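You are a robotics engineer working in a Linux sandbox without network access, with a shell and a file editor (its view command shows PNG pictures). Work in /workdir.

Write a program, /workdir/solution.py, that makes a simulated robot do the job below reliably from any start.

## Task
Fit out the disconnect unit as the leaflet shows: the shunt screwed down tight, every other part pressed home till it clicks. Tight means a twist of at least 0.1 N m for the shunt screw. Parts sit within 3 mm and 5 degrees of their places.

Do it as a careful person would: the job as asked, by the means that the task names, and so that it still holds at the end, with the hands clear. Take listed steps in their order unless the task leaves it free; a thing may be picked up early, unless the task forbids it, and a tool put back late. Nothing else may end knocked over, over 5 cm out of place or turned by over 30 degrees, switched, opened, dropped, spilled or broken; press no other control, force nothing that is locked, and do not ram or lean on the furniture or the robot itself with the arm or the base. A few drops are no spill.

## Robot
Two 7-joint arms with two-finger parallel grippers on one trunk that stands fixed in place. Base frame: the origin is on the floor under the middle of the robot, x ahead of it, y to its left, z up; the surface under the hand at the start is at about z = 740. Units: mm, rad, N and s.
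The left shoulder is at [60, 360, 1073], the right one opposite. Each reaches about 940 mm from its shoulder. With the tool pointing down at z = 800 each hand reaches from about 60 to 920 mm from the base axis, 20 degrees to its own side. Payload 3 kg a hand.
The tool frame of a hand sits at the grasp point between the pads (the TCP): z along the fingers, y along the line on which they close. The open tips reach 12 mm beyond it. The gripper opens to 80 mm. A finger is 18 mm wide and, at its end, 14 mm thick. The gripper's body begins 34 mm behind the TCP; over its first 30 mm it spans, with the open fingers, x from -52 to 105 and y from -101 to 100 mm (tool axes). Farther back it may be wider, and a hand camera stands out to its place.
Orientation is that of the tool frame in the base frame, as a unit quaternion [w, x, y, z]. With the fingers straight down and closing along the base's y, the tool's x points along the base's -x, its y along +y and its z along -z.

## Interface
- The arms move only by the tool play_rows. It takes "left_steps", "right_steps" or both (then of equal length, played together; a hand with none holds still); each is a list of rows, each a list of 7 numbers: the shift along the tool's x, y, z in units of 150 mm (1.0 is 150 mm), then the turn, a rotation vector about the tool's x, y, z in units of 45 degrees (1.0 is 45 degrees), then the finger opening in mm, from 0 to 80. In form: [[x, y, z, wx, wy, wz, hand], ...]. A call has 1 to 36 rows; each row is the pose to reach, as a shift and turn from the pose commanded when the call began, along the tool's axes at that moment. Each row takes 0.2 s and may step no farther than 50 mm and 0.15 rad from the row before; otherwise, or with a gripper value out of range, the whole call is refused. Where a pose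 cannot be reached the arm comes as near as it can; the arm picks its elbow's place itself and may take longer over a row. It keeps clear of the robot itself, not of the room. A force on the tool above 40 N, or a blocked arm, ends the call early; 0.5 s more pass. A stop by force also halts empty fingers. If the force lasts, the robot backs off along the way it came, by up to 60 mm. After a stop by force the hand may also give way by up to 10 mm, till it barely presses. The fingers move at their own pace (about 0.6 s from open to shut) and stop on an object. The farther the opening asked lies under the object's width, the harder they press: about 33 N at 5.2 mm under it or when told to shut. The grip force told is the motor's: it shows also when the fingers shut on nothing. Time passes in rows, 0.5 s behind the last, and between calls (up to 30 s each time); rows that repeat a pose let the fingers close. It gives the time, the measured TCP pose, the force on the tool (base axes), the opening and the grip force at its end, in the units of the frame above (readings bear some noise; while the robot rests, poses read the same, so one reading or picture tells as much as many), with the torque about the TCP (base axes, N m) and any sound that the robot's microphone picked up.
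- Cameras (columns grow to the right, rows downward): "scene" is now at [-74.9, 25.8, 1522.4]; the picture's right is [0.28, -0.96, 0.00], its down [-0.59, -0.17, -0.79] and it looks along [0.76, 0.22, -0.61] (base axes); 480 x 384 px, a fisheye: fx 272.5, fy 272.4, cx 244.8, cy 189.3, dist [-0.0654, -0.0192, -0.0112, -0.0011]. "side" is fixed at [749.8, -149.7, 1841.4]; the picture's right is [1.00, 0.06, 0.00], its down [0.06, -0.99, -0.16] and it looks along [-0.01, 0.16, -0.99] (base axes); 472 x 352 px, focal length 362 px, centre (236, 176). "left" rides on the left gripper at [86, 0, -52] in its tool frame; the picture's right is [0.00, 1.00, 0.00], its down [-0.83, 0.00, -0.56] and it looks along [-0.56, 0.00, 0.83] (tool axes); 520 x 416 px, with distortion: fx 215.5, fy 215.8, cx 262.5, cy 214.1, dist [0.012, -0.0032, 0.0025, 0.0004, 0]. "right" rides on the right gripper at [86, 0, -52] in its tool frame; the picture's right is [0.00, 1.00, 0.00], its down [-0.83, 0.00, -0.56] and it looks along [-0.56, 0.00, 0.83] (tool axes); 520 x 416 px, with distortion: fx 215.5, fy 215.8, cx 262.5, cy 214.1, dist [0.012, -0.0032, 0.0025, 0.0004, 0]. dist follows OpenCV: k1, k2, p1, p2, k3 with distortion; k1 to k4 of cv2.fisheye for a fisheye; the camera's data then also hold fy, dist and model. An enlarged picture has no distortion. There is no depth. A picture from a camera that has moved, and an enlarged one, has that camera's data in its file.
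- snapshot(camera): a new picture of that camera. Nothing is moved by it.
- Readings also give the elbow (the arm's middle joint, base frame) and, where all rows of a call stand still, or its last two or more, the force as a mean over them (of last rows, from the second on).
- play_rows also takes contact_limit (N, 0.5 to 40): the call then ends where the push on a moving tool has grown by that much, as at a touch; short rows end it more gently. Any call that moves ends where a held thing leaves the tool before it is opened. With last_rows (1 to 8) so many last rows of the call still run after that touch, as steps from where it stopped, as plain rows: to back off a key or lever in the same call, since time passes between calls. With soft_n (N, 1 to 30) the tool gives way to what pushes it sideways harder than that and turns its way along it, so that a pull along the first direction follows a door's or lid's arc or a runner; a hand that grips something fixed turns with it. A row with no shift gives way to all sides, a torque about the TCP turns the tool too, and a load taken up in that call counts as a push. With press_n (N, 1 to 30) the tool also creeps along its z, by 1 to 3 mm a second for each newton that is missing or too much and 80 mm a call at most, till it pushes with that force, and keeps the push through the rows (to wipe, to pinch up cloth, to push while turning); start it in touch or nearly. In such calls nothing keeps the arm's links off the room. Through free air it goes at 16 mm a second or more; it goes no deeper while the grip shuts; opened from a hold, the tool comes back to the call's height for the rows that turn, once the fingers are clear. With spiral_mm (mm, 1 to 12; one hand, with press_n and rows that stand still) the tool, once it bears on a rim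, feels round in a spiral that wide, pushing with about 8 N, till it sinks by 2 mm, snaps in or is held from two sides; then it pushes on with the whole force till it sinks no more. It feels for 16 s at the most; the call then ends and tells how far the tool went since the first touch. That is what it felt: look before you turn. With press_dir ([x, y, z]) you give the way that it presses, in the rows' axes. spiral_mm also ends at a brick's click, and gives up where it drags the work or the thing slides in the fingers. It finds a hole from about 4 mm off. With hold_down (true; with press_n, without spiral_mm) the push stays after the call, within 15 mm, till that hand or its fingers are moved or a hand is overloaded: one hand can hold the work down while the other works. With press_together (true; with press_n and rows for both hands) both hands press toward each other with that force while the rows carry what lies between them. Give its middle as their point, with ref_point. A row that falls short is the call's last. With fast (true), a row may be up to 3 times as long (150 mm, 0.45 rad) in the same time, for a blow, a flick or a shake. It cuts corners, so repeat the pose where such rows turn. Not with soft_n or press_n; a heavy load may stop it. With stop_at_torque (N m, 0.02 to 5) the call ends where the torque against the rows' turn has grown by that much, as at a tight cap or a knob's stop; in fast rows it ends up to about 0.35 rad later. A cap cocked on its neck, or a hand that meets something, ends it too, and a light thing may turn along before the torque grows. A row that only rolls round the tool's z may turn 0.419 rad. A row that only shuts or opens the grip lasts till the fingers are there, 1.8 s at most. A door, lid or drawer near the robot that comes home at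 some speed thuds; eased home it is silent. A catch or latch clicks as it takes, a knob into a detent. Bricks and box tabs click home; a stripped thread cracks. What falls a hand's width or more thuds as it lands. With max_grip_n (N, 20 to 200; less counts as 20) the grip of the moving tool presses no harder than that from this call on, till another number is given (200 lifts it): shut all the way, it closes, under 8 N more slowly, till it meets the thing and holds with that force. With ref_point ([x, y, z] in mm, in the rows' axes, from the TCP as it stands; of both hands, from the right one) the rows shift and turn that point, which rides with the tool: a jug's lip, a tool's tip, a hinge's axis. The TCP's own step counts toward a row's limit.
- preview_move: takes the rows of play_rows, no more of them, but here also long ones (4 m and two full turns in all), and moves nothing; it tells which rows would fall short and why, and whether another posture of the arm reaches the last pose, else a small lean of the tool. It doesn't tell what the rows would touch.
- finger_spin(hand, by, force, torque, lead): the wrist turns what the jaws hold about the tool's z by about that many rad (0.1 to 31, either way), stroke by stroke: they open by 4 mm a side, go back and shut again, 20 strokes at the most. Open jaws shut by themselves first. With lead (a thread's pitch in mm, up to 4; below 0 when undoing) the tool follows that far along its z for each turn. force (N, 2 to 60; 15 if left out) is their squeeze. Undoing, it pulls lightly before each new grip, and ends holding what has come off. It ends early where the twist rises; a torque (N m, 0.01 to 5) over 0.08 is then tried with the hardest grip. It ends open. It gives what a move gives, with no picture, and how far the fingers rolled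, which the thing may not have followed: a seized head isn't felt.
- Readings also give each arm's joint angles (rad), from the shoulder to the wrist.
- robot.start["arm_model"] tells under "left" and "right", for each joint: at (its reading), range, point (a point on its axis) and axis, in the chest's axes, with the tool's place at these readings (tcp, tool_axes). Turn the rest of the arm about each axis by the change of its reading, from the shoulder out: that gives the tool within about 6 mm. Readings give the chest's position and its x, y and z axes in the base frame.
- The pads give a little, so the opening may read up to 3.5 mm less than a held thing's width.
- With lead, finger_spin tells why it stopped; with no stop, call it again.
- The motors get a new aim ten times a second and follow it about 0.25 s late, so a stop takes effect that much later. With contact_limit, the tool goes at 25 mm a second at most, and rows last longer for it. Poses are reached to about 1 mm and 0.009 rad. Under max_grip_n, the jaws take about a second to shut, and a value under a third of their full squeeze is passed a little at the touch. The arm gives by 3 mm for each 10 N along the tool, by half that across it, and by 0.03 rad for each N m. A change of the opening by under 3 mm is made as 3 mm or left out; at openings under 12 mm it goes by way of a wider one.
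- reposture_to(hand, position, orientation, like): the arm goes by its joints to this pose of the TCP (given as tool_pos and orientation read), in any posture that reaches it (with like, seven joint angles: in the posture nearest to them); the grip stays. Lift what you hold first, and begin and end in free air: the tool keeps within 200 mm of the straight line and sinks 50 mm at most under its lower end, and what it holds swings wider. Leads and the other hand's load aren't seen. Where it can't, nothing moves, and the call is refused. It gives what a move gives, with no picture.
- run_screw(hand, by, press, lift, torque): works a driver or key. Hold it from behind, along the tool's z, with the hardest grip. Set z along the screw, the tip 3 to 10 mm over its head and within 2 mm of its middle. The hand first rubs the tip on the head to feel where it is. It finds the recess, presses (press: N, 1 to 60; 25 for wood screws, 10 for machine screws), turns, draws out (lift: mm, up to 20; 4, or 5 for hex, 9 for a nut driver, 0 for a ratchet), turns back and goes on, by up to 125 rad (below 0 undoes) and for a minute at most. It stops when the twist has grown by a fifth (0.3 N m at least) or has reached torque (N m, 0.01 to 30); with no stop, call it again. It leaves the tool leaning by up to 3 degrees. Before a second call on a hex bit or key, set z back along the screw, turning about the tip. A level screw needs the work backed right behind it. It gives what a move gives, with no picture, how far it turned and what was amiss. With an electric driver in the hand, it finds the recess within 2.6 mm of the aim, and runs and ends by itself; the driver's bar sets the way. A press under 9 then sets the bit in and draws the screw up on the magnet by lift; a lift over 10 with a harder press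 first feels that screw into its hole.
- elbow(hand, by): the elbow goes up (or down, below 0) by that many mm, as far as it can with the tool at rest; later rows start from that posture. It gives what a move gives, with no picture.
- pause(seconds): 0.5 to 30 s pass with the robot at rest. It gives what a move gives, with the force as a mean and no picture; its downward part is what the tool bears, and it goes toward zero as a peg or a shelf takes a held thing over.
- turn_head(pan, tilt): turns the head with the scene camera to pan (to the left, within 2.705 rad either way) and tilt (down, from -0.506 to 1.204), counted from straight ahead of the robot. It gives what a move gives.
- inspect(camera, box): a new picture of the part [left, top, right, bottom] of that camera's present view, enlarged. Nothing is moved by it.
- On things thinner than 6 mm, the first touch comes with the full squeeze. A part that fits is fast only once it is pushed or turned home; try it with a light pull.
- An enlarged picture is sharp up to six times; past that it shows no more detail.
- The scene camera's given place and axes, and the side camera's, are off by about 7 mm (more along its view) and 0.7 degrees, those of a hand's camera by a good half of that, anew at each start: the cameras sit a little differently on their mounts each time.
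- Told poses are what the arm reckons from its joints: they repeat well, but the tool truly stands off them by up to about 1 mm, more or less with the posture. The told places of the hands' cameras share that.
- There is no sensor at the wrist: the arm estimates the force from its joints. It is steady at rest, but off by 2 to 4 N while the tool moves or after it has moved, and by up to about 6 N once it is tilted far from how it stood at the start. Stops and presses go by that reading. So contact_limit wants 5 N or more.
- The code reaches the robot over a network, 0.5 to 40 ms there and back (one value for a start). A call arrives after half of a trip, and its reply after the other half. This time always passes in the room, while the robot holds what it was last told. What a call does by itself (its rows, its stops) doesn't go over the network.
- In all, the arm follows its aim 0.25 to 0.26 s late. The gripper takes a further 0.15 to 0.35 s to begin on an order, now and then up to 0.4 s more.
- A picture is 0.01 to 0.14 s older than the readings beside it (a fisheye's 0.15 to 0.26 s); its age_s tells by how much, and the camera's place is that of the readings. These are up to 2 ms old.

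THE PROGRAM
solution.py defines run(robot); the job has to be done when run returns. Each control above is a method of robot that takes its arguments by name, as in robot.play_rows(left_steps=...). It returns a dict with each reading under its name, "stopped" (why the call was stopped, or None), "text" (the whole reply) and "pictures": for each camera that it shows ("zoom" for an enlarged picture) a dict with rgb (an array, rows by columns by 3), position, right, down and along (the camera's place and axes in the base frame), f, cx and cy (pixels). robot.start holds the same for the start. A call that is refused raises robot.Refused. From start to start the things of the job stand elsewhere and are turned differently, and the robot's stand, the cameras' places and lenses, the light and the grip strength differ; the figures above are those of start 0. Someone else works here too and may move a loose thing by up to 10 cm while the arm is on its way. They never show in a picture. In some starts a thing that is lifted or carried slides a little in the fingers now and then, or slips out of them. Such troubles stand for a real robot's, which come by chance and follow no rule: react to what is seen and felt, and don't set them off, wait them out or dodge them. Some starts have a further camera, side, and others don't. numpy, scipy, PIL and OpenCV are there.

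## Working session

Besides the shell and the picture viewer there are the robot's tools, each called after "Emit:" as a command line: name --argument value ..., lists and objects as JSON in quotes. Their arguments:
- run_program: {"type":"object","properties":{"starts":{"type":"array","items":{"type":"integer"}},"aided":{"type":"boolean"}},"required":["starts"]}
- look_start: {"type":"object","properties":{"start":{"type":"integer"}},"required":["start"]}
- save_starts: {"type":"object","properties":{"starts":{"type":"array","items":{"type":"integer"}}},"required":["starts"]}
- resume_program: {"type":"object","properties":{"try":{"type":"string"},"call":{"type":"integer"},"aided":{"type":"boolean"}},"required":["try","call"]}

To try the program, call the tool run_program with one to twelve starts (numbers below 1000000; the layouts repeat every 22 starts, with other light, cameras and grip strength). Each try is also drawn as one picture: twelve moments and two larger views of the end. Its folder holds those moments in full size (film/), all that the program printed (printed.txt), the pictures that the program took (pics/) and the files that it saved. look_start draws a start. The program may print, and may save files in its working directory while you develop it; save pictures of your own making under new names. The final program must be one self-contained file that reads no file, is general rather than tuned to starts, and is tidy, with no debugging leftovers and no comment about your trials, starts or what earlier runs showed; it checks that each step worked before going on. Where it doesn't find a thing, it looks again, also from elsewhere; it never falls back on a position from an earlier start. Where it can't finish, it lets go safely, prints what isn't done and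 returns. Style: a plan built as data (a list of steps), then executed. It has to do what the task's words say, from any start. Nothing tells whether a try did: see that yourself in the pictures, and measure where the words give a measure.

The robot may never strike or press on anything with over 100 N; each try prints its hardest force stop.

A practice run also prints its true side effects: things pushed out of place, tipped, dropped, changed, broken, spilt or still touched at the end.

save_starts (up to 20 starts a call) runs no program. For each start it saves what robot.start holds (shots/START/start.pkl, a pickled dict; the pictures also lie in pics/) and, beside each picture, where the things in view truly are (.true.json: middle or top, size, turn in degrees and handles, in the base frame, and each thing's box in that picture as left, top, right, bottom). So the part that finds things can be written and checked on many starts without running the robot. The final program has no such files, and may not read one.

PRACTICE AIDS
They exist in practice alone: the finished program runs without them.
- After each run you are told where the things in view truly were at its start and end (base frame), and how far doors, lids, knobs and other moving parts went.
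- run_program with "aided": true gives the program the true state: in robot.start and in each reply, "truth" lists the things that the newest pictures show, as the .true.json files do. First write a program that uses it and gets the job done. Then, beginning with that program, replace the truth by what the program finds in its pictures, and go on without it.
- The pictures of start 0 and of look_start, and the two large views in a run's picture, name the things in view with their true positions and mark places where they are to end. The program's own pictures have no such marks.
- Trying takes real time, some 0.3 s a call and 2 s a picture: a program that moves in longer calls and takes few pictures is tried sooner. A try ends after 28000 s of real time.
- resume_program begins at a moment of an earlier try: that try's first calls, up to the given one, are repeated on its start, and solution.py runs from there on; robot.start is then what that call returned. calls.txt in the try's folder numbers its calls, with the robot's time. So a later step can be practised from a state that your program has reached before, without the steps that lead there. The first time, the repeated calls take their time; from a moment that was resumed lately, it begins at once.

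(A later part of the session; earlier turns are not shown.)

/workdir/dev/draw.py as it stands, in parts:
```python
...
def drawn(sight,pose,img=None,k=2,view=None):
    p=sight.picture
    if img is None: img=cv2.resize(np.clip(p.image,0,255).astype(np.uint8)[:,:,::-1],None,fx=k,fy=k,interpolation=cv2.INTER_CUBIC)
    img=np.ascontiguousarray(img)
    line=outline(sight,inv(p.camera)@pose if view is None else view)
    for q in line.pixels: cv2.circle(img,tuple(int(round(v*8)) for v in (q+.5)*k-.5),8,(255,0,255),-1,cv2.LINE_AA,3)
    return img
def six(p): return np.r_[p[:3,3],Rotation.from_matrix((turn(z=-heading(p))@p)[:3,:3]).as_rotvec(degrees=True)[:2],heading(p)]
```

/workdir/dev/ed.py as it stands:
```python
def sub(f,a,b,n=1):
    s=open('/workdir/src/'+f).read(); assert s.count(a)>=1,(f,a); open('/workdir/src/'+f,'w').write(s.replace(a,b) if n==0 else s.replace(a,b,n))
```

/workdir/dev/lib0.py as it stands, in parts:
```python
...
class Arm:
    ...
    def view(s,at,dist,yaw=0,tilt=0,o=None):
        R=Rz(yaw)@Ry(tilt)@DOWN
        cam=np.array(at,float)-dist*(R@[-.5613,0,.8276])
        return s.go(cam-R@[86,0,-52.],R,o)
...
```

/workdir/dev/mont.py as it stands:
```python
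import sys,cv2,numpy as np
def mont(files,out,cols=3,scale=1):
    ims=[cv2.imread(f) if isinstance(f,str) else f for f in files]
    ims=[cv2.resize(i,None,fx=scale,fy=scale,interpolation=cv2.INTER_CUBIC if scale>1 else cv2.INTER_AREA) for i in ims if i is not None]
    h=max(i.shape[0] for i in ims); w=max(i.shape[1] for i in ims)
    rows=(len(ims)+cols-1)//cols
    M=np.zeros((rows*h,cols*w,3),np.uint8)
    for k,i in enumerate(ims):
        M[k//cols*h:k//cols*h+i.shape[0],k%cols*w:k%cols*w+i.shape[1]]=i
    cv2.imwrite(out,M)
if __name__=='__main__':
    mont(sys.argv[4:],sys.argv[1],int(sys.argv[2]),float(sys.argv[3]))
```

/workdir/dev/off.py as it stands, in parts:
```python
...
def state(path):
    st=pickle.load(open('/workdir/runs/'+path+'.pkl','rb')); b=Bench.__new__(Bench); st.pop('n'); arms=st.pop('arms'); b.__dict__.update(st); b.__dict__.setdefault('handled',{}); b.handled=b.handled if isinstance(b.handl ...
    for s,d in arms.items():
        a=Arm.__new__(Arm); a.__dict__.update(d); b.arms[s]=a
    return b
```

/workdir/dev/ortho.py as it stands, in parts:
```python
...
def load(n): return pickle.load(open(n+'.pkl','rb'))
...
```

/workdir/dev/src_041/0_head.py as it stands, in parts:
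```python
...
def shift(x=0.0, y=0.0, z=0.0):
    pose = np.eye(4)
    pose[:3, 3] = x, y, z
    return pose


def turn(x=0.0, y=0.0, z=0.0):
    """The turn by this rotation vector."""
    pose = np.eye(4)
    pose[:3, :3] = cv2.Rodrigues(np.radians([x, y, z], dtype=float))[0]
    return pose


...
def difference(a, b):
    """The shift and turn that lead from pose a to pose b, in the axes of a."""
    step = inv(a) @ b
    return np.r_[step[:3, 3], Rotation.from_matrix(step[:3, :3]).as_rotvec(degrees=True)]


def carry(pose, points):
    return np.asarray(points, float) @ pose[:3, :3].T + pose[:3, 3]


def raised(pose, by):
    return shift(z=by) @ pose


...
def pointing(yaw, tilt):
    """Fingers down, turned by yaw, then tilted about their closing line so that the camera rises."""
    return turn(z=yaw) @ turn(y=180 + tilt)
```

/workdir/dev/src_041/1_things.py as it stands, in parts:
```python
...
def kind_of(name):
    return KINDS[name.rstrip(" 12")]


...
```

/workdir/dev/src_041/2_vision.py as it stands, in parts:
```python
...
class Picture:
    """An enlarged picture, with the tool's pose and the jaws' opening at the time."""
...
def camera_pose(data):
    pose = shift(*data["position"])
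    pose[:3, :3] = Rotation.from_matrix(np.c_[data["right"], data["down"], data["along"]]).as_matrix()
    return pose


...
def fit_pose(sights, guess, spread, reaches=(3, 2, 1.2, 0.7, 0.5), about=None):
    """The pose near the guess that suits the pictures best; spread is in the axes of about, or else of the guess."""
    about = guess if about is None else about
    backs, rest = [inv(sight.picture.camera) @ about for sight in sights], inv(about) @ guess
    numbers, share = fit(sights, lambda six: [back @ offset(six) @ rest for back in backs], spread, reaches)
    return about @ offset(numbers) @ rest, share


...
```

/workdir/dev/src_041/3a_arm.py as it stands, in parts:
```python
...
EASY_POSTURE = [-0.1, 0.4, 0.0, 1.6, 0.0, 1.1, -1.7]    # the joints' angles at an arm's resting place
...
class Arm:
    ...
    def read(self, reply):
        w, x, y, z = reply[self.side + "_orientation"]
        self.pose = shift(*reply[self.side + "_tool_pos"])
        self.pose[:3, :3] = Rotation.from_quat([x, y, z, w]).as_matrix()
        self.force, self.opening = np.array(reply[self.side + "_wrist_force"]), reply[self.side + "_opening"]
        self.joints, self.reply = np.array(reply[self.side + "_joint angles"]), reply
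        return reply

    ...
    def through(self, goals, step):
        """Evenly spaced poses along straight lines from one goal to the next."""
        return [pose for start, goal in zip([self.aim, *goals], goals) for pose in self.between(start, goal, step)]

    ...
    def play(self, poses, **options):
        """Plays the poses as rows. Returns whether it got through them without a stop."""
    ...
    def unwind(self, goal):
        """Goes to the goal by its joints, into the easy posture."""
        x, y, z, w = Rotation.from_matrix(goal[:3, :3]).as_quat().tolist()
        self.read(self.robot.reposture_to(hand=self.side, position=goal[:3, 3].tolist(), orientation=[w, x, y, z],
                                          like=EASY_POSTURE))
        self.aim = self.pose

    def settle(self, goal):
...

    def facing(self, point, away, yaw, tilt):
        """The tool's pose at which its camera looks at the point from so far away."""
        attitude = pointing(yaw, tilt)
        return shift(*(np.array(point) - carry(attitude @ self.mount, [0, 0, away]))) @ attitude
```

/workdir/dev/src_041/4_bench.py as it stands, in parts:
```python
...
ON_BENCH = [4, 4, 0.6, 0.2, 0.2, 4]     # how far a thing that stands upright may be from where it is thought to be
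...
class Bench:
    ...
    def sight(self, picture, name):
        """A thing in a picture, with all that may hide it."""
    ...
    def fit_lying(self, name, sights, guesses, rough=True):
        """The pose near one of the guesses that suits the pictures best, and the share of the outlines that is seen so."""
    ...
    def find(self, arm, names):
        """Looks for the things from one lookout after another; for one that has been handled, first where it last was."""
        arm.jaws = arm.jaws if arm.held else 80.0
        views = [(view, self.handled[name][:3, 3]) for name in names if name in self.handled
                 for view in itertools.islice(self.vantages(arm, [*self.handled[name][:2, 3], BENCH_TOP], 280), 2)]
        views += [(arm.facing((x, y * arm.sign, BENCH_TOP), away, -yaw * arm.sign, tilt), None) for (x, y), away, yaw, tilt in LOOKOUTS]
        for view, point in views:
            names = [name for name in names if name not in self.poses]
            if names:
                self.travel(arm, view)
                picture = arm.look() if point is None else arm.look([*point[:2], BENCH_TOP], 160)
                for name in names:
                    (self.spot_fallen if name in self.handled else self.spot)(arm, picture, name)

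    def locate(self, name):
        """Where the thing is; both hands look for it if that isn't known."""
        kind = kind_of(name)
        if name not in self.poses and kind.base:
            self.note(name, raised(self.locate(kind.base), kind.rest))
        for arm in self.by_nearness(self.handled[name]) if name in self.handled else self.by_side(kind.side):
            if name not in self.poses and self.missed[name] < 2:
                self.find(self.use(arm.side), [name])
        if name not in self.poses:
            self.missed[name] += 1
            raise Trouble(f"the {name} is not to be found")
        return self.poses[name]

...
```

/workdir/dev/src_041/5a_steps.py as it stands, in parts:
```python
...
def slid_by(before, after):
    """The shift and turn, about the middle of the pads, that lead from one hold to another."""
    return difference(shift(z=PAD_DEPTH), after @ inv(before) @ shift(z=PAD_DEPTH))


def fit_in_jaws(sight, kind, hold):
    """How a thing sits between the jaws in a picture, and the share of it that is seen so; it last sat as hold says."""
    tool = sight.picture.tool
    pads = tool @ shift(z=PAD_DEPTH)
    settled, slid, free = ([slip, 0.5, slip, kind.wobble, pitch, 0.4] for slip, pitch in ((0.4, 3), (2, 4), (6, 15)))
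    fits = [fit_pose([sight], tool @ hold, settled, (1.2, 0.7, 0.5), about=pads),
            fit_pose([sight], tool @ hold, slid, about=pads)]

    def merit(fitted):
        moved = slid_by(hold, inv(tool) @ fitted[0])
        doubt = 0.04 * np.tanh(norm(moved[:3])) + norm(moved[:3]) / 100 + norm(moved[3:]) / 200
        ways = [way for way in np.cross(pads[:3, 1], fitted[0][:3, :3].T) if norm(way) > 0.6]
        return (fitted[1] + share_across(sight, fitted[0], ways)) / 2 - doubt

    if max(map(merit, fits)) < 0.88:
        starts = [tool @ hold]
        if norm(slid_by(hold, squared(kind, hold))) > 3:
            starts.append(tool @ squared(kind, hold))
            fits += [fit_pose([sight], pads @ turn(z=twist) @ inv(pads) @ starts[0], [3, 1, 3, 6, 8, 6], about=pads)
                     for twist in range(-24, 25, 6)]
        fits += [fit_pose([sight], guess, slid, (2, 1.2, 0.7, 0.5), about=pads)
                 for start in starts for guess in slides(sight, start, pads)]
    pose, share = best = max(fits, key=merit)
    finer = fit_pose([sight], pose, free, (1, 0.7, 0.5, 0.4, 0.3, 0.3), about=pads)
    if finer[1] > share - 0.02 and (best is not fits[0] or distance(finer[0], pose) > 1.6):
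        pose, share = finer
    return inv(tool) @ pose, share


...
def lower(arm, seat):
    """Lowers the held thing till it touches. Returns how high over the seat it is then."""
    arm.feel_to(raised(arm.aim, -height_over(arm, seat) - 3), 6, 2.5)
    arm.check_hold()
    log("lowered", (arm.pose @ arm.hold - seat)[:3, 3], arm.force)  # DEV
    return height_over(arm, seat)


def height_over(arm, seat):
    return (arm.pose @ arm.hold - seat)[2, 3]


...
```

View /tmp/m.png

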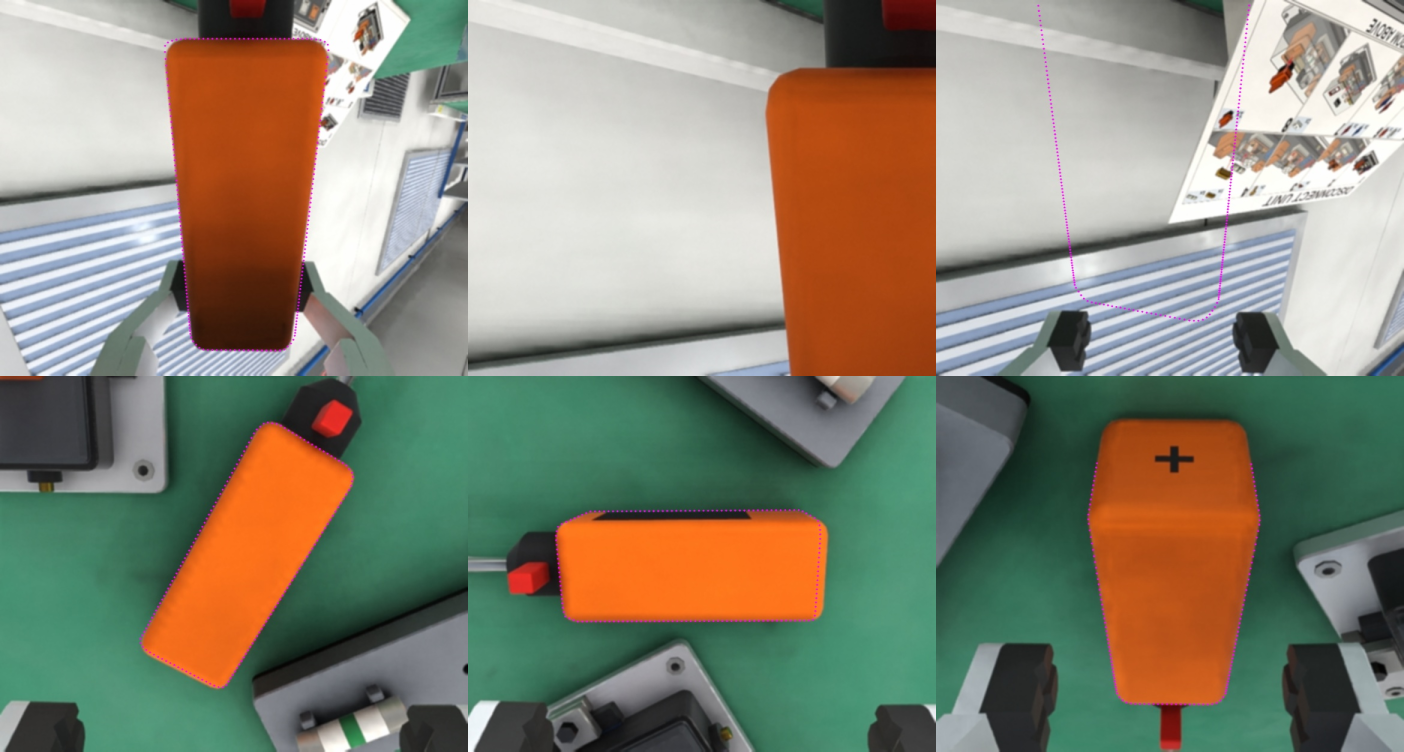

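```bash
cd /workdir
cat dev/off.py; cat dev/snap.py dev/draw.py; cat runs/042_start232/pics/356_zoom.json; ls runs/043_start232/state*
```

```text
# offline helpers: loads the built source, fake arms, drawing
import sys,glob,pickle,time,json
sys.path.insert(0,'/workdir/dev')
from mont import mont
src=''.join(open(f).read() for f in sorted(glob.glob('/workdir/src/[0-9]*.py')))
exec(compile(src,'solution','exec'),globals())
exec(open('/workdir/dev/draw.py').read(),globals())
class FakeArm: pass
def oldpic(name,arm):
    p=pickle.load(open('/workdir/runs/006_start1/'+name+'.pkl','rb')); arm.opening=p['open']; arm.pose=shift(*p['tp']); arm.pose[:3,:3]=p['tR']
    return Picture(p,arm)
def startarm(s,side):
    class R: pass
    r=R(); r.start=pickle.load(open(f'/workdir/shots/{s}/start.pkl','rb')); return Arm(r,side)
def gathered(s):
    d=pickle.load(open(glob.glob(f'/workdir/runs/0[01][09]_start{s}/data.pkl')[0],'rb'))
    class R: pass
    r=R(); r.start=d['start']; arms={x:Arm(r,x) for x in ('right','left')}; pics={}
    for a in arms.values(): a.told_mount[:3,3]=86,0,-52
    for n,p in d.items():
        if n!='start':
            a=arms['right' if n.startswith('right') else 'left']; a.opening=p['open']; a.pose=camera_pose(p)@inv(a.told_mount); pics[n]=Picture(p,a); pics[n].raw=p['rgb'][:,:,::-1]
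    return arms,pics,d['start']
def kept(path):
    d=pickle.load(open('/workdir/runs/'+path+'.pkl','rb')); p=Picture.__new__(Picture); a=FakeArm(); a.mount=d['mount']
    p.image=d['image'].astype(np.float32); p.focal=d['focal']; p.centre=d['centre']; p.tool=d['tool']; p.opening=d['opening']; p.arm=a
    return p,d
def log(*a,**k): pass
class Refused(Exception): pass
def state(path):
    st=pickle.load(open('/workdir/runs/'+path+'.pkl','rb')); b=Bench.__new__(Bench); st.pop('n'); arms=st.pop('arms'); b.__dict__.update(st); b.__dict__.setdefault('handled',{}); b.handled=b.handled if isinstance(b.handled,dict) else {n:b.poses.get(n,np.eye(4)) for n in b.handled}; b.__dict__.setdefault('fallen',set()); b.__dict__.setdefault('balked',[]); b.__dict__.setdefault('missed',Counter()); b.arms={}
    for s,d in arms.items():
        a=Arm.__new__(Arm); a.__dict__.update(d); b.arms[s]=a
    return b


def snap(arm,name,points=None,margin=10):
    p=arm.look(points,margin); cv2.imwrite(name+'.png',np.clip(p.image,0,255).astype(np.uint8)[:,:,::-1])
    pickle.dump(dict(image=np.clip(p.image+.5,0,255).astype(np.uint8),focal=p.focal,centre=p.centre,tool=p.tool,opening=p.opening,mount=arm.mount,side=arm.side,pose=p.tool@arm.hold if arm.held else None),open(name+'.pkl','wb'))

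def truth(r,*keys):
    out=[]
    for t in r.get('truth',[]) if isinstance(r.get('truth'),list) else r.get('truth',{}).get('things',[]):
        if any(k in t['name'] for k in keys): out.append({k:v for k,v in t.items() if k not in('box','size','handles')})
    return out

NT=[0]
def on_trouble(bench):
    import traceback,sys
    NT[0]+=1; e=sys.exc_info()[1]
    log('TROUBLE',NT[0],e,'at',[f.name for f in traceback.extract_tb(e.__traceback__)][1:],'call',SPY.n)
    save_state(bench,'t%d'%NT[0])

np.set_printoptions(precision=2,suppress=True,linewidth=170)
def drawn(sight,pose,img=None,k=2,view=None):
    p=sight.picture
    if img is None: img=cv2.resize(np.clip(p.image,0,255).astype(np.uint8)[:,:,::-1],None,fx=k,fy=k,interpolation=cv2.INTER_CUBIC)
    img=np.ascontiguousarray(img)
    line=outline(sight,inv(p.camera)@pose if view is None else view)
    for q in line.pixels: cv2.circle(img,tuple(int(round(v*8)) for v in (q+.5)*k-.5),8,(255,0,255),-1,cv2.LINE_AA,3)
    return img
def six(p): return np.r_[p[:3,3],Rotation.from_matrix((turn(z=-heading(p))@p)[:3,:3]).as_rotvec(degrees=True)[:2],heading(p)]
{"position": [891.1, -73.8, 889.3], "right": [0.0044, -1.0, -0.0054], "down": [-0.8424, -0.0066, 0.5388], "along": [-0.5389, 0.0021, -0.8424], "f": 582.3, "cx": 233.3, "cy": -23.1, "age_s": 0.041}runs/043_start232/state_0.pkl
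runs/043_start232/state_1.pkl
runs/043_start232/state_10.pkl
runs/043_start232/state_11.pkl
runs/043_start232/state_12.pkl
runs/043_start232/state_13.pkl
runs/043_start232/state_14.pkl
runs/043_start232/state_15.pkl
runs/043_start232/state_2.pkl
runs/043_start232/state_3.pkl
runs/043_start232/state_4.pkl
runs/043_start232/state_5.pkl
runs/043_start232/state_6.pkl
runs/043_start232/state_7.pkl
runs/043_start232/state_8.pkl
runs/043_start232/state_9.pkl
runs/043_start232/state_t1.pkl
```

```bash
cd /workdir && cat > dev/o50.py <<'E'
exec(open('/workdir/dev/off.py').read())
from PIL import Image
b=state('043_start232/state_7'); arm=b.arms['right']
def pic(n,opening,run='042_start232',arm=arm):
    d=json.load(open(f'/workdir/runs/{run}/pics/{n}_zoom.json')); d['rgb']=np.array(Image.open(f'/workdir/runs/{run}/pics/{n}_zoom.png').convert('RGB'))
    arm.pose=camera_pose(d)@inv(arm.told_mount); arm.opening=opening
    return Picture(d,arm)
if __name__=='__main__':
    k=kind_of('resistor'); ims=[]
    truth=shift(631,78,758)@turn(z=-101)
    b.poses.pop('resistor')
    ss=[b.sight(pic(n,80),'resistor') for n in (341,344)]
    g=b.stands['resistor'][0]; print('stand',six(g))
    pose,share=b.fit_lying('resistor',ss,[g]); print('fallen',six(pose),share)
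    s=b.sight(pic(348,59),'resistor'); print('tool',six(s.picture.tool))
    for spread in ([4,4,1,2,2,4],ON_BENCH):
        p2,sh=fit_pose([s],pose,spread,about=shift(*carry(pose,k.spot))); print('measure',six(p2),sh)
    ims.append(drawn(s,p2,k=1))
    tool=raised(s.picture.tool,-45); hold=inv(tool)@p2; print('hold',six(inv(hold)))
    for n in (354,356,375,377,380):
        p=pic(n,49.5); s=b.sight(p,'resistor'); h2,sh=fit_in_jaws(s,k,hold); print(n,six(p.tool),slid_by(hold,h2),round(sh,2),six(p.tool@h2))
        ims.append(drawn(s,p.tool@h2,k=1))
        p3,sh3=fit_pose([s],p.tool@h2,[3,1,3,5,10,5],about=p.tool@shift(z=2)); print('   free',slid_by(hold,inv(p.tool)@p3),round(sh3,2))
        if sh>0.5: hold=h2
    mont(ims,'/tmp/m.png',3,1)
E
python3 dev/o50.py
```

```text
stand [ 630.63   81.56  758.      0.      0.   -101.46]
fallen [629.72  84.1  762.72   2.83   0.14 -99.76] 0.38492063492063494
tool [ 628.58   78.14  820.73   -0.01 -177.3   170.51]
measure [ 630.91   85.22  759.7    -0.37    0.84 -100.27] 0.6096767745255512
measure [632.96  85.43 762.66   2.83   0.14 -99.75] 0.30556804624359246
hold [  7.9   -2.44  13.23  -0.   179.87 -89.75]
354 [ 628.49   78.11  819.34   -0.   -178.78  170.41] [-2.71  7.77  2.05 -0.26 -1.45 -0.13] 0.95 [628.33  78.25 803.95  -0.1   -0.13 -99.71]
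   free [-2.61  7.66  1.98 -0.9  -1.45 -1.05] 0.97
356 [ 805.57  -73.67  834.69   -0.01 -178.41 -179.74] [ 0.03  0.14 -0.02  0.17  0.16 -0.12] 0.87 [805.55 -73.63 819.32   0.43   0.16 -89.74]
   free [ 0.07  0.49 -0.05  0.41  0.14  0.13] 0.89
375 [628.87  77.99 807.52  -0.   179.91 170.41] [-0.54  0.47 -1.16 -0.69  0.62  0.41] 0.49 [ 627.91   77.49  793.32   -0.63   -0.77 -100.01]
   free [-0.58  0.05 -0.99 -3.31 -2.01  0.71] 0.98
377 [628.97  77.98 807.42  -0.   179.9  170.42] [-0.63  0.45 -1.11 -0.69  0.66  0.41] 0.48 [ 627.93   77.51  793.17   -0.59   -0.78 -100.  ]
   free [-0.56  0.03 -1.01 -3.19 -1.86  0.87] 0.98
380 [628.97  77.98 807.42  -0.   179.91 170.41] [-0.45  0.41 -1.18 -0.8   0.74  0.49] 0.47 [ 628.14   77.49  793.23   -0.51   -0.89 -100.08]
   free [-0.55  0.03 -1.02 -3.29 -1.85  0.69] 0.97
```

View /tmp/m.png

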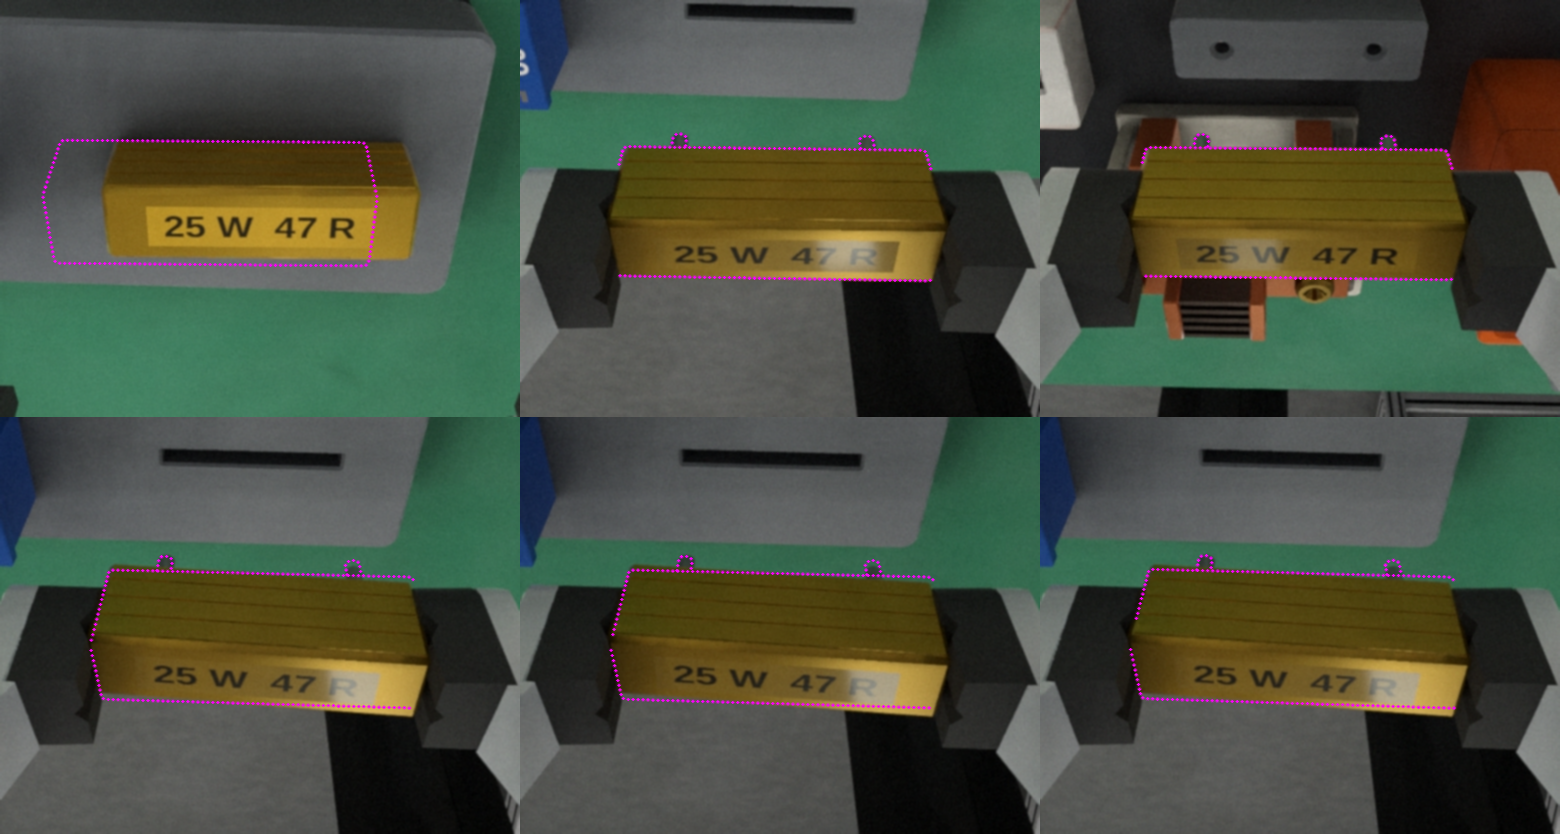

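```bash
cd /workdir && for f in runs/0{31,39,41,43}_start*/trace.txt; do echo -n "$(echo $f | cut -d/ -f2 | sed 's/_start/_/') "; grep -E "^pressed resistor" $f | sed -E 's/pressed resistor //; s/ +/ /g; s/\[ /[/g; s/\{\}//; s/\] \[[^]]*\]/]/' | tr '\n' '|'; echo; done | cut -c1-200; echo; cat runs/0{31,39,41,43}_start*/trace.txt | grep -E "^pressed" | sed -E 's/\[.*\] //' | sort | uniq -c
```

```text
031_200 12  [-0.19 -0.41 6.87] False|24  [-0.15 -0.42 0.77] True|
031_201 12  [-0.08 -0.29 4.92] False|24  [-0.14 0.01 -0.18] True|
031_202 12  [-0.19 -0.8 4.52] False|24  [0.1 -0.7 0.62] True|
031_203 12  [-0.09 -0.07 6.68] False|24  [-0.06 -0.22 0.28] True|
031_204 12  [-0.26 0.41 0.83] True|
031_205 12  [-0.17 -0.05 7.23] False|24  [-0.08 -0.56 0.31] True|
031_206 12  [0.03 1.1 0.75] False|24  [0.05 1.02 0.64] False|30  [-0.06 1.17 -0.86] False|30 {'spiral_mm': 2.5} [1.3 0.18 -1.23] False|12  [0.37 -0.51 1.16] False|24  [0.67 -0.25 -0.74] False|30  [0.5
031_207 
031_208 12  [-0.1 0.4 5.59] False|24  [-0.04 0.31 1.1 ] True|
031_209 12  [-0.14 0.05 5.37] False|24  [0.25 0.05 0.47] True|
031_210 12  [0.07 -0.03 7.34] False|24  [0.21 0.27 0.94] True|
031_212 12  [-0.12 -0.15 4.19] False|24  [-0.05 -0.23 -0.01] True|
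039_211 12  [-0.24 -0.17 6.41] False|24  [-0.2 0.23 -0.09] True|
039_213 12  [-0.13 -0.11 6.75] False|24  [-0.16 -0.66 0.64] True|
039_214 12  [0.12 0.69 5.66] False|24  [0.17 0.44 1.26] True|
039_215 12  [-0.55 -0.16 7.3 ] False|24  [-0.6 -0.6 0.89] True|
039_216 12  [0.19 -0.11 4.61] False|24  [0.11 -0.09 0.31] True|
039_217 12  [-0.2 -0.02 4.47] False|24  [-0.16 -0.12 -0.03] True|
039_218 12  [0.16 0.24 5.14] False|24  [-0.02 0.17 0.84] True|
039_219 12  [-0.27 0.27 6.69] False|24  [0.05 -0.01 0.39] True|
039_220 12  [-0.41 -0.34 7.54] False|24  [-0.11 -0.82 0.94] True|
039_221 12  [0.02 0.96 6.56] False|24  [0.3 0.73 1.37] True|
039_222 12  [-0.56 -0.48 4.46] False|24  [-0.16 -0.7 0.57] True|
039_223 12  [-0.31 -0.15 0.65] True|
041_155 12  [0.33 0.73 5.22] False|24  [0.37 0.38 1.02] True|
041_206 12  [-0.01 -0.78 5.21] False|24  [-0.09 -0.95 0.51] True|
041_207 12  [-0.14 0.04 5.12] False|24  [0.14 -0.33 0.22] True|
041_209 12  [0.1 0.21 7.65] False|24  [0.17 0.01 0.95] True|
043_232 12  [0.65 0.97 4.99] False|24  [0.54 0.46 0.8 ] True|
043_234 

     27 pressed blue fuse 12 {} False
     27 pressed blue fuse 24 {} True
     21 pressed cartridge fuse 12 {} False
      6 pressed cartridge fuse 12 {} True
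      1 pressed cartridge fuse 24 {} False
     20 pressed cartridge fuse 24 {} True
      1 pressed cartridge fuse 30 {} True
     26 pressed cover 12 {} False
      1 pressed cover 12 {} True
     26 pressed cover 24 {} True
     27 pressed orange relay 12 {} False
     27 pressed orange relay 24 {} True
     27 pressed red fuse 12 {} False
     27 pressed red fuse 24 {} True
     28 pressed resistor 12 {} False
      2 pressed resistor 12 {} True
      3 pressed resistor 24 {} False
     25 pressed resistor 24 {} True
      3 pressed resistor 30 {'spiral_mm': 2.5} False
      3 pressed resistor 30 {} False
     27 pressed service plug 12 {} False
     27 pressed service plug 24 {} True
     60 pressed white relay 12 {} False
      2 pressed white relay 24 {} False
     26 pressed white relay 24 {} True
      1 pressed white relay 30 {'spiral_mm': 2.5} False
      1 pressed white relay 30 {} False
      1 pressed white relay 30 {} True
```

```bash
cd /workdir && for f in runs/0{39,41,43}_start*/trace.txt; do echo -n "$(echo $f | cut -d/ -f2 | sed 's/_start/_/') "; awk '/^== /{on=($0~/put the driver back/)} on' $f | grep -E "^lowered|^measured block" | sed -E 's/ +/ /g; s/\[ /[/g; s/measured block/M/; s/lowered/L/' | tr '\n' '|'; echo; done | cut -c1-230; grep -h -A1 UNWIND runs/0{37,38,39,41}_start*/trace.txt | grep -v "^--" | cut -c1-150 | grep -c UNWIND; grep -h UNWIND runs/0{37,38,39,41}_start*/trace.txt | cut -c1-110 | sed -E 's/ +/ /g' | awk 'NR%3==0' | head -14; grep -c "no way there" runs/0{37,38,39,41}_start*/trace.txt | grep -v ":0"
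```

```text
039_211 M [0.78 -0.89 -0.23 0.03 0.03 0.3 ] 0.94 k034|L [-0.24 -0.41 55.05] [-1.7 0.3 -0.5]|L [-0.76 0.15 54.56] [-0.9 1.5 -2.9]|L [2.09 0.94 1.15] [-1.7 0.6 -0.6]|
039_213 M [5.86 -3.23 0.15 0.32 -0.01 -0.06] 0.94 k036|L [0.79 -0.37 1.64] [2.7 -0.5 0.7]|L [0.18 -0.12 1.63] [3.2 0.5 0.5]|
039_214 M [2.83 -0.72 -0.61 -0.02 -0.07 0.28] 0.97 k034|L [-0.24 0.36 1.17] [-0.9 0.8 -1.4]|
039_215 M [-0.73 2.79 -0.04 0.08 -0.01 0.2 ] 0.91 k041|L [-0.34 0.29 37.4 ] [1.8 0.8 1.7]|L [-0.24 0.09 0.6 ] [1.1 -1.4 4.2]|
039_216 M [3.29 -4.51 0.14 -0.01 -0.01 -0.31] 1.0 k036|L [-0.16 0.09 -1.4 ] [1.3 0.9 -0.1]|
039_217 M [-1.11 1.33 -0.85 -0.02 -0.07 0.08] 0.95 k034|L [0.87 -0.4 0.93] [0.2 -0.2 -1.8]|
039_218 M [0.49 1.43 -0.34 0.09 -0.02 0.03] 0.77 k034|L [-0.22 -0.07 2. ] [-0.9 0.2 -1.5]|L [-0.13 0.23 2. ] [-0.6 0.7 -1.7]|
039_219 M [-3.28 -5.18 -0.01 0.17 -0.01 -0.37] 0.95 k038|L [0.68 0.24 1.13] [1.3 0.1 0.2]|
039_220 M [-2.69 -2.24 0.11 0.22 0.03 0.11] 0.96 k034|L [0.2 -0.65 1.24] [0.3 1.2 -0.3]|
039_221 M [-1.16 3.12 -0.12 -0.05 0. -0.1 ] 0.87 k035|L [1.44 0.32 0.39] [-1.3 1.3 3.1]|
039_222 M [5.35 -1.01 -0.41 -0.01 -0.02 -0.17] 0.98 k034|L [-0.35 -0.11 1.41] [-1.1 2.7 -1.2]|
039_223 M [-0.29 -5.18 0.14 -0.01 -0.01 0.23] 0.91 k039|L [-0.84 -0.18 1.07] [-0.9 0. 1.7]|
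041_155 M [0.14 -2.01 -0.01 0.01 -0.02 -0.06] 0.86 k034|L [0.47 -0.41 0.43] [1.2 1.7 -2.4]|
041_206 M [-2.79 -2.23 -0.03 0.01 -0.01 -0.16] 0.94 k030|L [-0. -0.14 0.43] [0.3 0.6 -1.9]|
041_207 M [5.56 -6.57 -0.36 -0.01 -0.02 -0.2 ] 0.98 k038|L [0.75 0.08 1.13] [-1.5 -0.2 1.5]|
041_209 M [-2.97 -2.94 -0.13 0. -0.02 -0.07] 1.0 k034|L [-0.19 0.2 54.61] [0.7 -0.7 -2.6]|L [-0.29 0.3 53.51] [-0.4 0.4 -3.5]|L [2.66 0.3 0.61] [0.1 -1.2 -2.8]|
043_232 M [-8.03 -2.21 -0.68 -0.03 -0.04 -0.12] 0.97 k041|L [-0.01 0.13 0.84] [1.7 -0.5 -0.7]|
043_234 M [0. 0. 0. 0. 0. 0.] 0.0 k035|
52
UNWIND left [ 0.74 0.23 -0.97 1.85 0.21 1.17 -1.87] [ 650.4 450.9 1088.8 0. 179.68 -90. ]
UNWIND left [-0.79 0.21 0.68 1.82 -0.13 1.16 -1.66] [ 658.8 453.6 1085.1 0. 179.27 -90.89]
UNWIND left [ 0.7 0.19 -0.91 1.86 0.16 1.16 -1.83] [ 648.1 450.1 1089.9 0. -179.84 -90. ]
UNWIND left [ 0.93 1.43 -1.96 1.75 1.36 1.92 -2.46] [ 647.9 450.7 1089.4 0. 179.76 -89.84]
UNWIND right [-0.79 0.18 0.68 1.83 -0.13 1.19 -1.64] [ 651.8 -449.8 1094.1 0. -179.67 90.16]
UNWIND left [ 2.05 -1.34 -1.33 1.48 -1.36 1.82 -1.13] [ 718.4 469.3 1071. 0. 179.92 -90. ]
UNWIND left [ 2.08 -0.76 -1.88 1.51 -0.73 1.4 -1.32] [ 720. 470.2 1070.9 0. -179.92 -89.68]
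UNWIND left [ 2.07 -1.38 -1.3 1.46 -1.4 1.86 -1.13] [ 719.6 470.1 1068.7 -0. 179.92 -89.84]
UNWIND right [ 2.12 -0.68 -2. 1.52 -0.63 1.34 -1.38] [ 720.7 -470.1 1070.6 -0. 180. 90. ]
UNWIND left [-1.11 1.11 1.59 1.48 -1.11 1.64 -1.19] [ 720.2 469.8 1069.2 -0. -179.92 -90.16]
UNWIND left [-1.11 1.05 1.54 1.48 -1.05 1.6 -1.21] [ 720. 470.9 1070.3 -0. -180. -90. ]
UNWIND left [-1.11 0.93 1.43 1.5 -0.92 1.5 -1.25] [ 720.3 469.3 1069.8 -0. -179.92 -90.16]
UNWIND left [ 2.1 -0.73 -1.93 1.52 -0.68 1.37 -1.35] [ 720.1 469.8 1069.8 -0. 179.92 -89.84]
UNWIND right [ 2.07 -0.79 -1.85 1.51 -0.76 1.42 -1.31] [ 719.3 -470.4 1070.9 0. -180. 89.68]
```

```bash
cd /workdir && cat > dev/o51.py <<'E'
exec(open('/workdir/dev/off.py').read())
st=pickle.load(open('/workdir/shots/14/start.pkl','rb'))
def model(side):
    m=st['arm_model'][side]; chest=shift(*st['chest position']); chest[:3,:3]=np.array(st['chest axes']).T
    t0=shift(*m['tcp']); t0[:3,:3]=np.array(m['tool_axes']).T
    def fk(q):
        T=np.eye(4)
        for p,a,at,v in zip(m['point'],m['axis'],m['at'],q):
            T=T@shift(*p)@turn(*np.degrees(v-at)*np.array(a))@shift(*-np.array(p))
        return chest@T@t0
    return fk,np.array(m['range'])
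fk,rng=model('right'); print(rng.T)
def ik(goal,q0,w=0.5):
    r=least_squares(lambda q:np.r_[difference(fk(q),goal)*[1,1,1,5,5,5],w*(q-q0)],np.clip(q0,rng[:,0]+1e-3,rng[:,1]-1e-3),bounds=(rng[:,0],rng[:,1]))
    return r.x
def dev(q0,q1):
    P=np.array([fk(q0+(q1-q0)*t)[:3,3] for t in np.linspace(0,1,21)]); L=P[0]+(P[-1]-P[0])*np.linspace(0,1,21)[:,None]
    return round(norm(P-L,axis=1).max()),round(min(P[0,2],P[-1,2])-P[:,2].min())
if __name__=='__main__':
  for q in ([-2.69,-0.57,2.16,1.11,0.47,1.68,-1.96],[2.12,-0.68,-2.,1.52,-0.63,1.34,-1.38],[2.05,-1.34,-1.33,1.48,-1.36,1.82,-1.13],[-1.11,1.11,1.59,1.48,-1.11,1.64,-1.19]):
    q=np.array(q); here=fk(q); print(q,six(here))
    for x,z in ((720,here[2,3]),(640,here[2,3]),(560,here[2,3]),(500,here[2,3]),(440,here[2,3])):
        goal=shift(x,-470,z)@pointing(90,0); qq=q
        for t in np.linspace(0,1,8)[1:]: qq=ik(shift(*(here[:3,3]+(goal-here)[:3,3]*t))@pointing(90,0),qq)
        qe=ik(goal,np.array(EASY_POSTURE)); print('  ',x,qq,qe,dev(qq,qe),'direct',dev(q,qe))
E
python3 dev/o51.py; cat runs/039_start2{11,13,14,15,16,17,18,19,20,21,22,23}/trace.txt | awk '/^== /{on=($0~/lay the shunt|stand the/)} on' | grep "^lowered" | sed -E 's/ +/ /g; s/\[ /[/g' | awk '{print $4}' | tr -d ']' | sort -n | tr '\n' ' '
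```

```text
[[-2.86 -1.73 -2.86  0.1  -2.86 -0.58 -3.65]
 [ 2.86  1.73  2.86  3.04  2.86  3.12  2.08]]
[-2.69 -0.57  2.16  1.11  0.47  1.68 -1.96] [ 718.45 -473.32 1220.89    0.    179.83   89.69]
   720 [-2.69 -0.57  2.16  1.11  0.47  1.68 -1.96] [-0.15  0.41 -0.02  1.13  0.01  1.61 -1.74] (305, 0) direct (304, 0)
   640 [-2.33 -0.2   2.03  1.56  0.18  1.5  -1.88] [-0.15  0.1  -0.04  1.56  0.    1.48 -1.76] (76, 0) direct (226, 0)
   560 [-2.33  0.27  2.24  1.86 -0.21  1.46 -1.62] [-0.15 -0.16 -0.06  1.86 -0.01  1.44 -1.78] (99, 96) direct (176, 0)
   500 [-2.45  0.49  2.4   2.03 -0.33  1.49 -1.53] [-0.16 -0.34 -0.07  2.04 -0.02  1.43 -1.79] (174, 172) direct (148, 0)
   440 [-2.56  0.68  2.52  2.18 -0.37  1.54 -1.48] [-0.18 -0.52 -0.08  2.2  -0.04  1.46 -1.81] (225, 223) direct (130, 0)
[ 2.12 -0.68 -2.    1.52 -0.63  1.34 -1.38] [ 721.52 -477.32 1070.8    -0.   -179.88   89.22]
   720 [ 2.12 -0.68 -1.99  1.52 -0.63  1.35 -1.38] [-0.14  0.38 -0.02  1.56  0.01  1.21 -1.74] (302, 0) direct (304, 0)
   640 [ 1.74 -0.48 -1.75  1.88 -0.51  1.21 -1.41] [-0.15  0.13 -0.04  1.91  0.01  1.11 -1.76] (140, 0) direct (242, 0)
   560 [ 1.24 -0.53 -1.31  2.16 -0.55  1.19 -1.37] [-0.15 -0.1  -0.06  2.19 -0.01  1.05 -1.78] (71, 0) direct (193, 0)
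   500 [ 1.01 -0.69 -1.1   2.34 -0.65  1.24 -1.3 ] [-0.17 -0.28 -0.07  2.38 -0.02  1.04 -1.8 ] (55, 0) direct (162, 0)
   440 [ 0.84 -0.87 -0.96  2.49 -0.7   1.32 -1.26] [-0.19 -0.47 -0.09  2.54 -0.05  1.06 -1.81] (43, 0) direct (136, 0)
[ 2.05 -1.34 -1.33  1.48 -1.36  1.82 -1.13] [ 717.96 -469.68 1071.86   -0.   -179.9    90.13]
   720 [ 2.06 -1.34 -1.33  1.46 -1.36  1.83 -1.13] [-0.14  0.38 -0.02  1.55  0.01  1.21 -1.74] (447, 0) direct (443, 0)
   640 [ 1.82 -1.38 -1.25  1.8  -1.31  1.84 -1.03] [-0.15  0.13 -0.04  1.91  0.01  1.11 -1.76] (322, 0) direct (387, 0)
   560 [ 1.61 -1.45 -1.16  2.07 -1.25  1.86 -0.95] [-0.15 -0.1  -0.06  2.19 -0.01  1.06 -1.78] (230, 0) direct (340, 0)
   500 [ 1.47 -1.51 -1.1   2.25 -1.21  1.89 -0.92] [-0.17 -0.28 -0.07  2.38 -0.02  1.05 -1.8 ] (176, 0) direct (310, 0)
   440 [ 1.33 -1.58 -1.03  2.41 -1.15  1.93 -0.89] [-0.19 -0.47 -0.09  2.54 -0.05  1.07 -1.81] (133, 0) direct (283, 0)
[-1.11  1.11  1.59  1.48 -1.11  1.64 -1.19] [ 719.34 -467.59 1065.5     0.   -179.9    90.42]
   720 [-1.12  1.11  1.59  1.49 -1.11  1.63 -1.18] [-0.14  0.38 -0.02  1.57  0.01  1.2  -1.74] (154, 133) direct (153, 132)
   640 [-1.4   1.11  1.73  1.83 -1.09  1.59 -1.1 ] [-0.15  0.13 -0.04  1.92  0.01  1.09 -1.76] (193, 172) direct (161, 130)
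   560 [-1.65  1.16  1.87  2.11 -1.07  1.6  -1.04] [-0.16 -0.1  -0.06  2.2  -0.01  1.04 -1.78] (227, 204) direct (160, 125)
   500 [-1.82  1.22  1.97  2.29 -1.05  1.62 -1.02] [-0.17 -0.27 -0.07  2.39 -0.02  1.03 -1.8 ] (246, 220) direct (155, 120)
   440 [-1.98  1.31  2.07  2.45 -1.02  1.67 -1.01] [-0.19 -0.46 -0.09  2.55 -0.05  1.05 -1.81] (259, 228) direct (144, 110)
-1.8 -0.31 -0.12 -0.09 -0.06 -0.04 0.03 0.09 0.14 0.14 0.22 0.24 0.25 0.3 0.33 0.38 0.39 0.42 0.43 0.51 0.55 0.74 0.74 0.74 0.75 0.75 0.79 0.81 0.95 0.96 1.05 1.12 1.43 1.44 1.52 1.53 1.59 1.59 1.62 
```

```bash
cd /workdir && cat dev/ed.py && cat > /tmp/e1.py <<'E'
import sys; sys.path.insert(0,'/workdir/dev')
from ed import sub
# cocked part
sub('5a_steps.py','''    pose, share = best = max(fits, key=merit)
''','''    if max(map(merit, fits)) < 0.65:
        fits += [fit_pose([sight], pose, cocked, about=pads) for pose, _ in sorted(fits, key=merit)[-3:]]
    pose, share = best = max(fits, key=merit)
''')
sub('5a_steps.py','''    fits = [fit_pose([sight], tool @ hold, settled,''','''    cocked = [3, 1, 3, 6, 8, 6]
    fits = [fit_pose([sight], tool @ hold, settled,''')
sub('5a_steps.py','@ starts[0], [3, 1, 3, 6, 8, 6], about=pads)','@ starts[0], cocked, about=pads)')
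sub('5a_steps.py','-height_over(arm, seat) - 3), 6, 2.5)','-height_over(arm, seat) - 5), 6, 2.5)')
# unwinding
sub('3a_arm.py','''        """Goes to the goal by its joints, into the easy posture."""
        x, y, z, w = Rotation.from_matrix(goal[:3, :3]).as_quat().tolist()
        self.read(self.robot.reposture_to(hand=self.side, position=goal[:3, 3].tolist(), orientation=[w, x, y, z],
                                          like=EASY_POSTURE))
        self.aim = self.pose
''','''        """Goes to the goal and into the easy posture; where the joints find no way, it tries nearer to the shoulder."""
        x, y, z, w = Rotation.from_matrix(goal[:3, :3]).as_quat().tolist()
        for nearer in (shift(x=-back) @ goal for back in (0, 80, 160)):
            self.play(self.through([nearer], 30))
            with contextlib.suppress(self.robot.Refused):
                self.read(self.robot.reposture_to(hand=self.side, position=nearer[:3, 3].tolist(),
                                                  orientation=[w, x, y, z], like=EASY_POSTURE))
                self.aim = self.pose
                break
        self.play(self.through([goal], 30))
''')
# searching only with an empty hand
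sub('4_bench.py','        arm.jaws = arm.jaws if arm.held else 80.0\n','        arm.jaws = 80.0\n')
sub('4_bench.py','''        """Where the thing is; both hands look for it if that isn't known."""''','''        """Where the thing is; the empty hands look for it if that isn't known."""''')
sub('4_bench.py','if name not in self.poses and self.missed[name] < 2:','if name not in self.poses and not arm.held and self.missed[name] < 2:')
sub('3a_arm.py','''    def facing(self, point, away, yaw, tilt):''','''    def faces(self, point):
        """Whether a point of the base frame lies within the camera's view."""
        ahead = carry(inv(self.pose @ self.mount), point)
        return (self.lens["f"] * abs(ahead[:2]) < ahead[2] * np.array([self.lens["cx"], self.lens["cy"]])).all()

    def facing(self, point, away, yaw, tilt):''')
E
python3 /tmp/e1.py; cat dev/ds.sh
```

```text
def sub(f,a,b,n=1):
    s=open('/workdir/src/'+f).read(); assert s.count(a)>=1,(f,a); open('/workdir/src/'+f,'w').write(s.replace(a,b) if n==0 else s.replace(a,b,n))
#!/bin/bash
# ds.sh RUN [PATTERN]: drop summary
grep -E "^(${2:-DROPPED|fallen|pass |meeting|TROUBLE|TOOK [0-9]{3}|drag})" /workdir/runs/$1/trace.txt | grep -v "dropped for practice" | sed -E 's/array\(//g; s/np.float64//; s/([0-9]\.[0-9]{2})[0-9]+/\1/g; s/ +/ /g; s/\[ /[/g; s/ at \[.*\]//; s/; the commanded.*one//' | python3 -c "
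import sys,re
last=''
for l in sys.stdin:
    l=re.sub(r'(\[[^\]]*\])',lambda m:re.sub(r'-?\d+\.\d*',lambda n:('%.1f' if l.startswith('meeting') else '%.0f')%float(n.group()),m.group()).replace(' ,','').replace(',',''),l.strip())
    if l.startswith('fallen') and l[:-4]==last[:-4]: continue
    last=l; print(l[:150])
"
```

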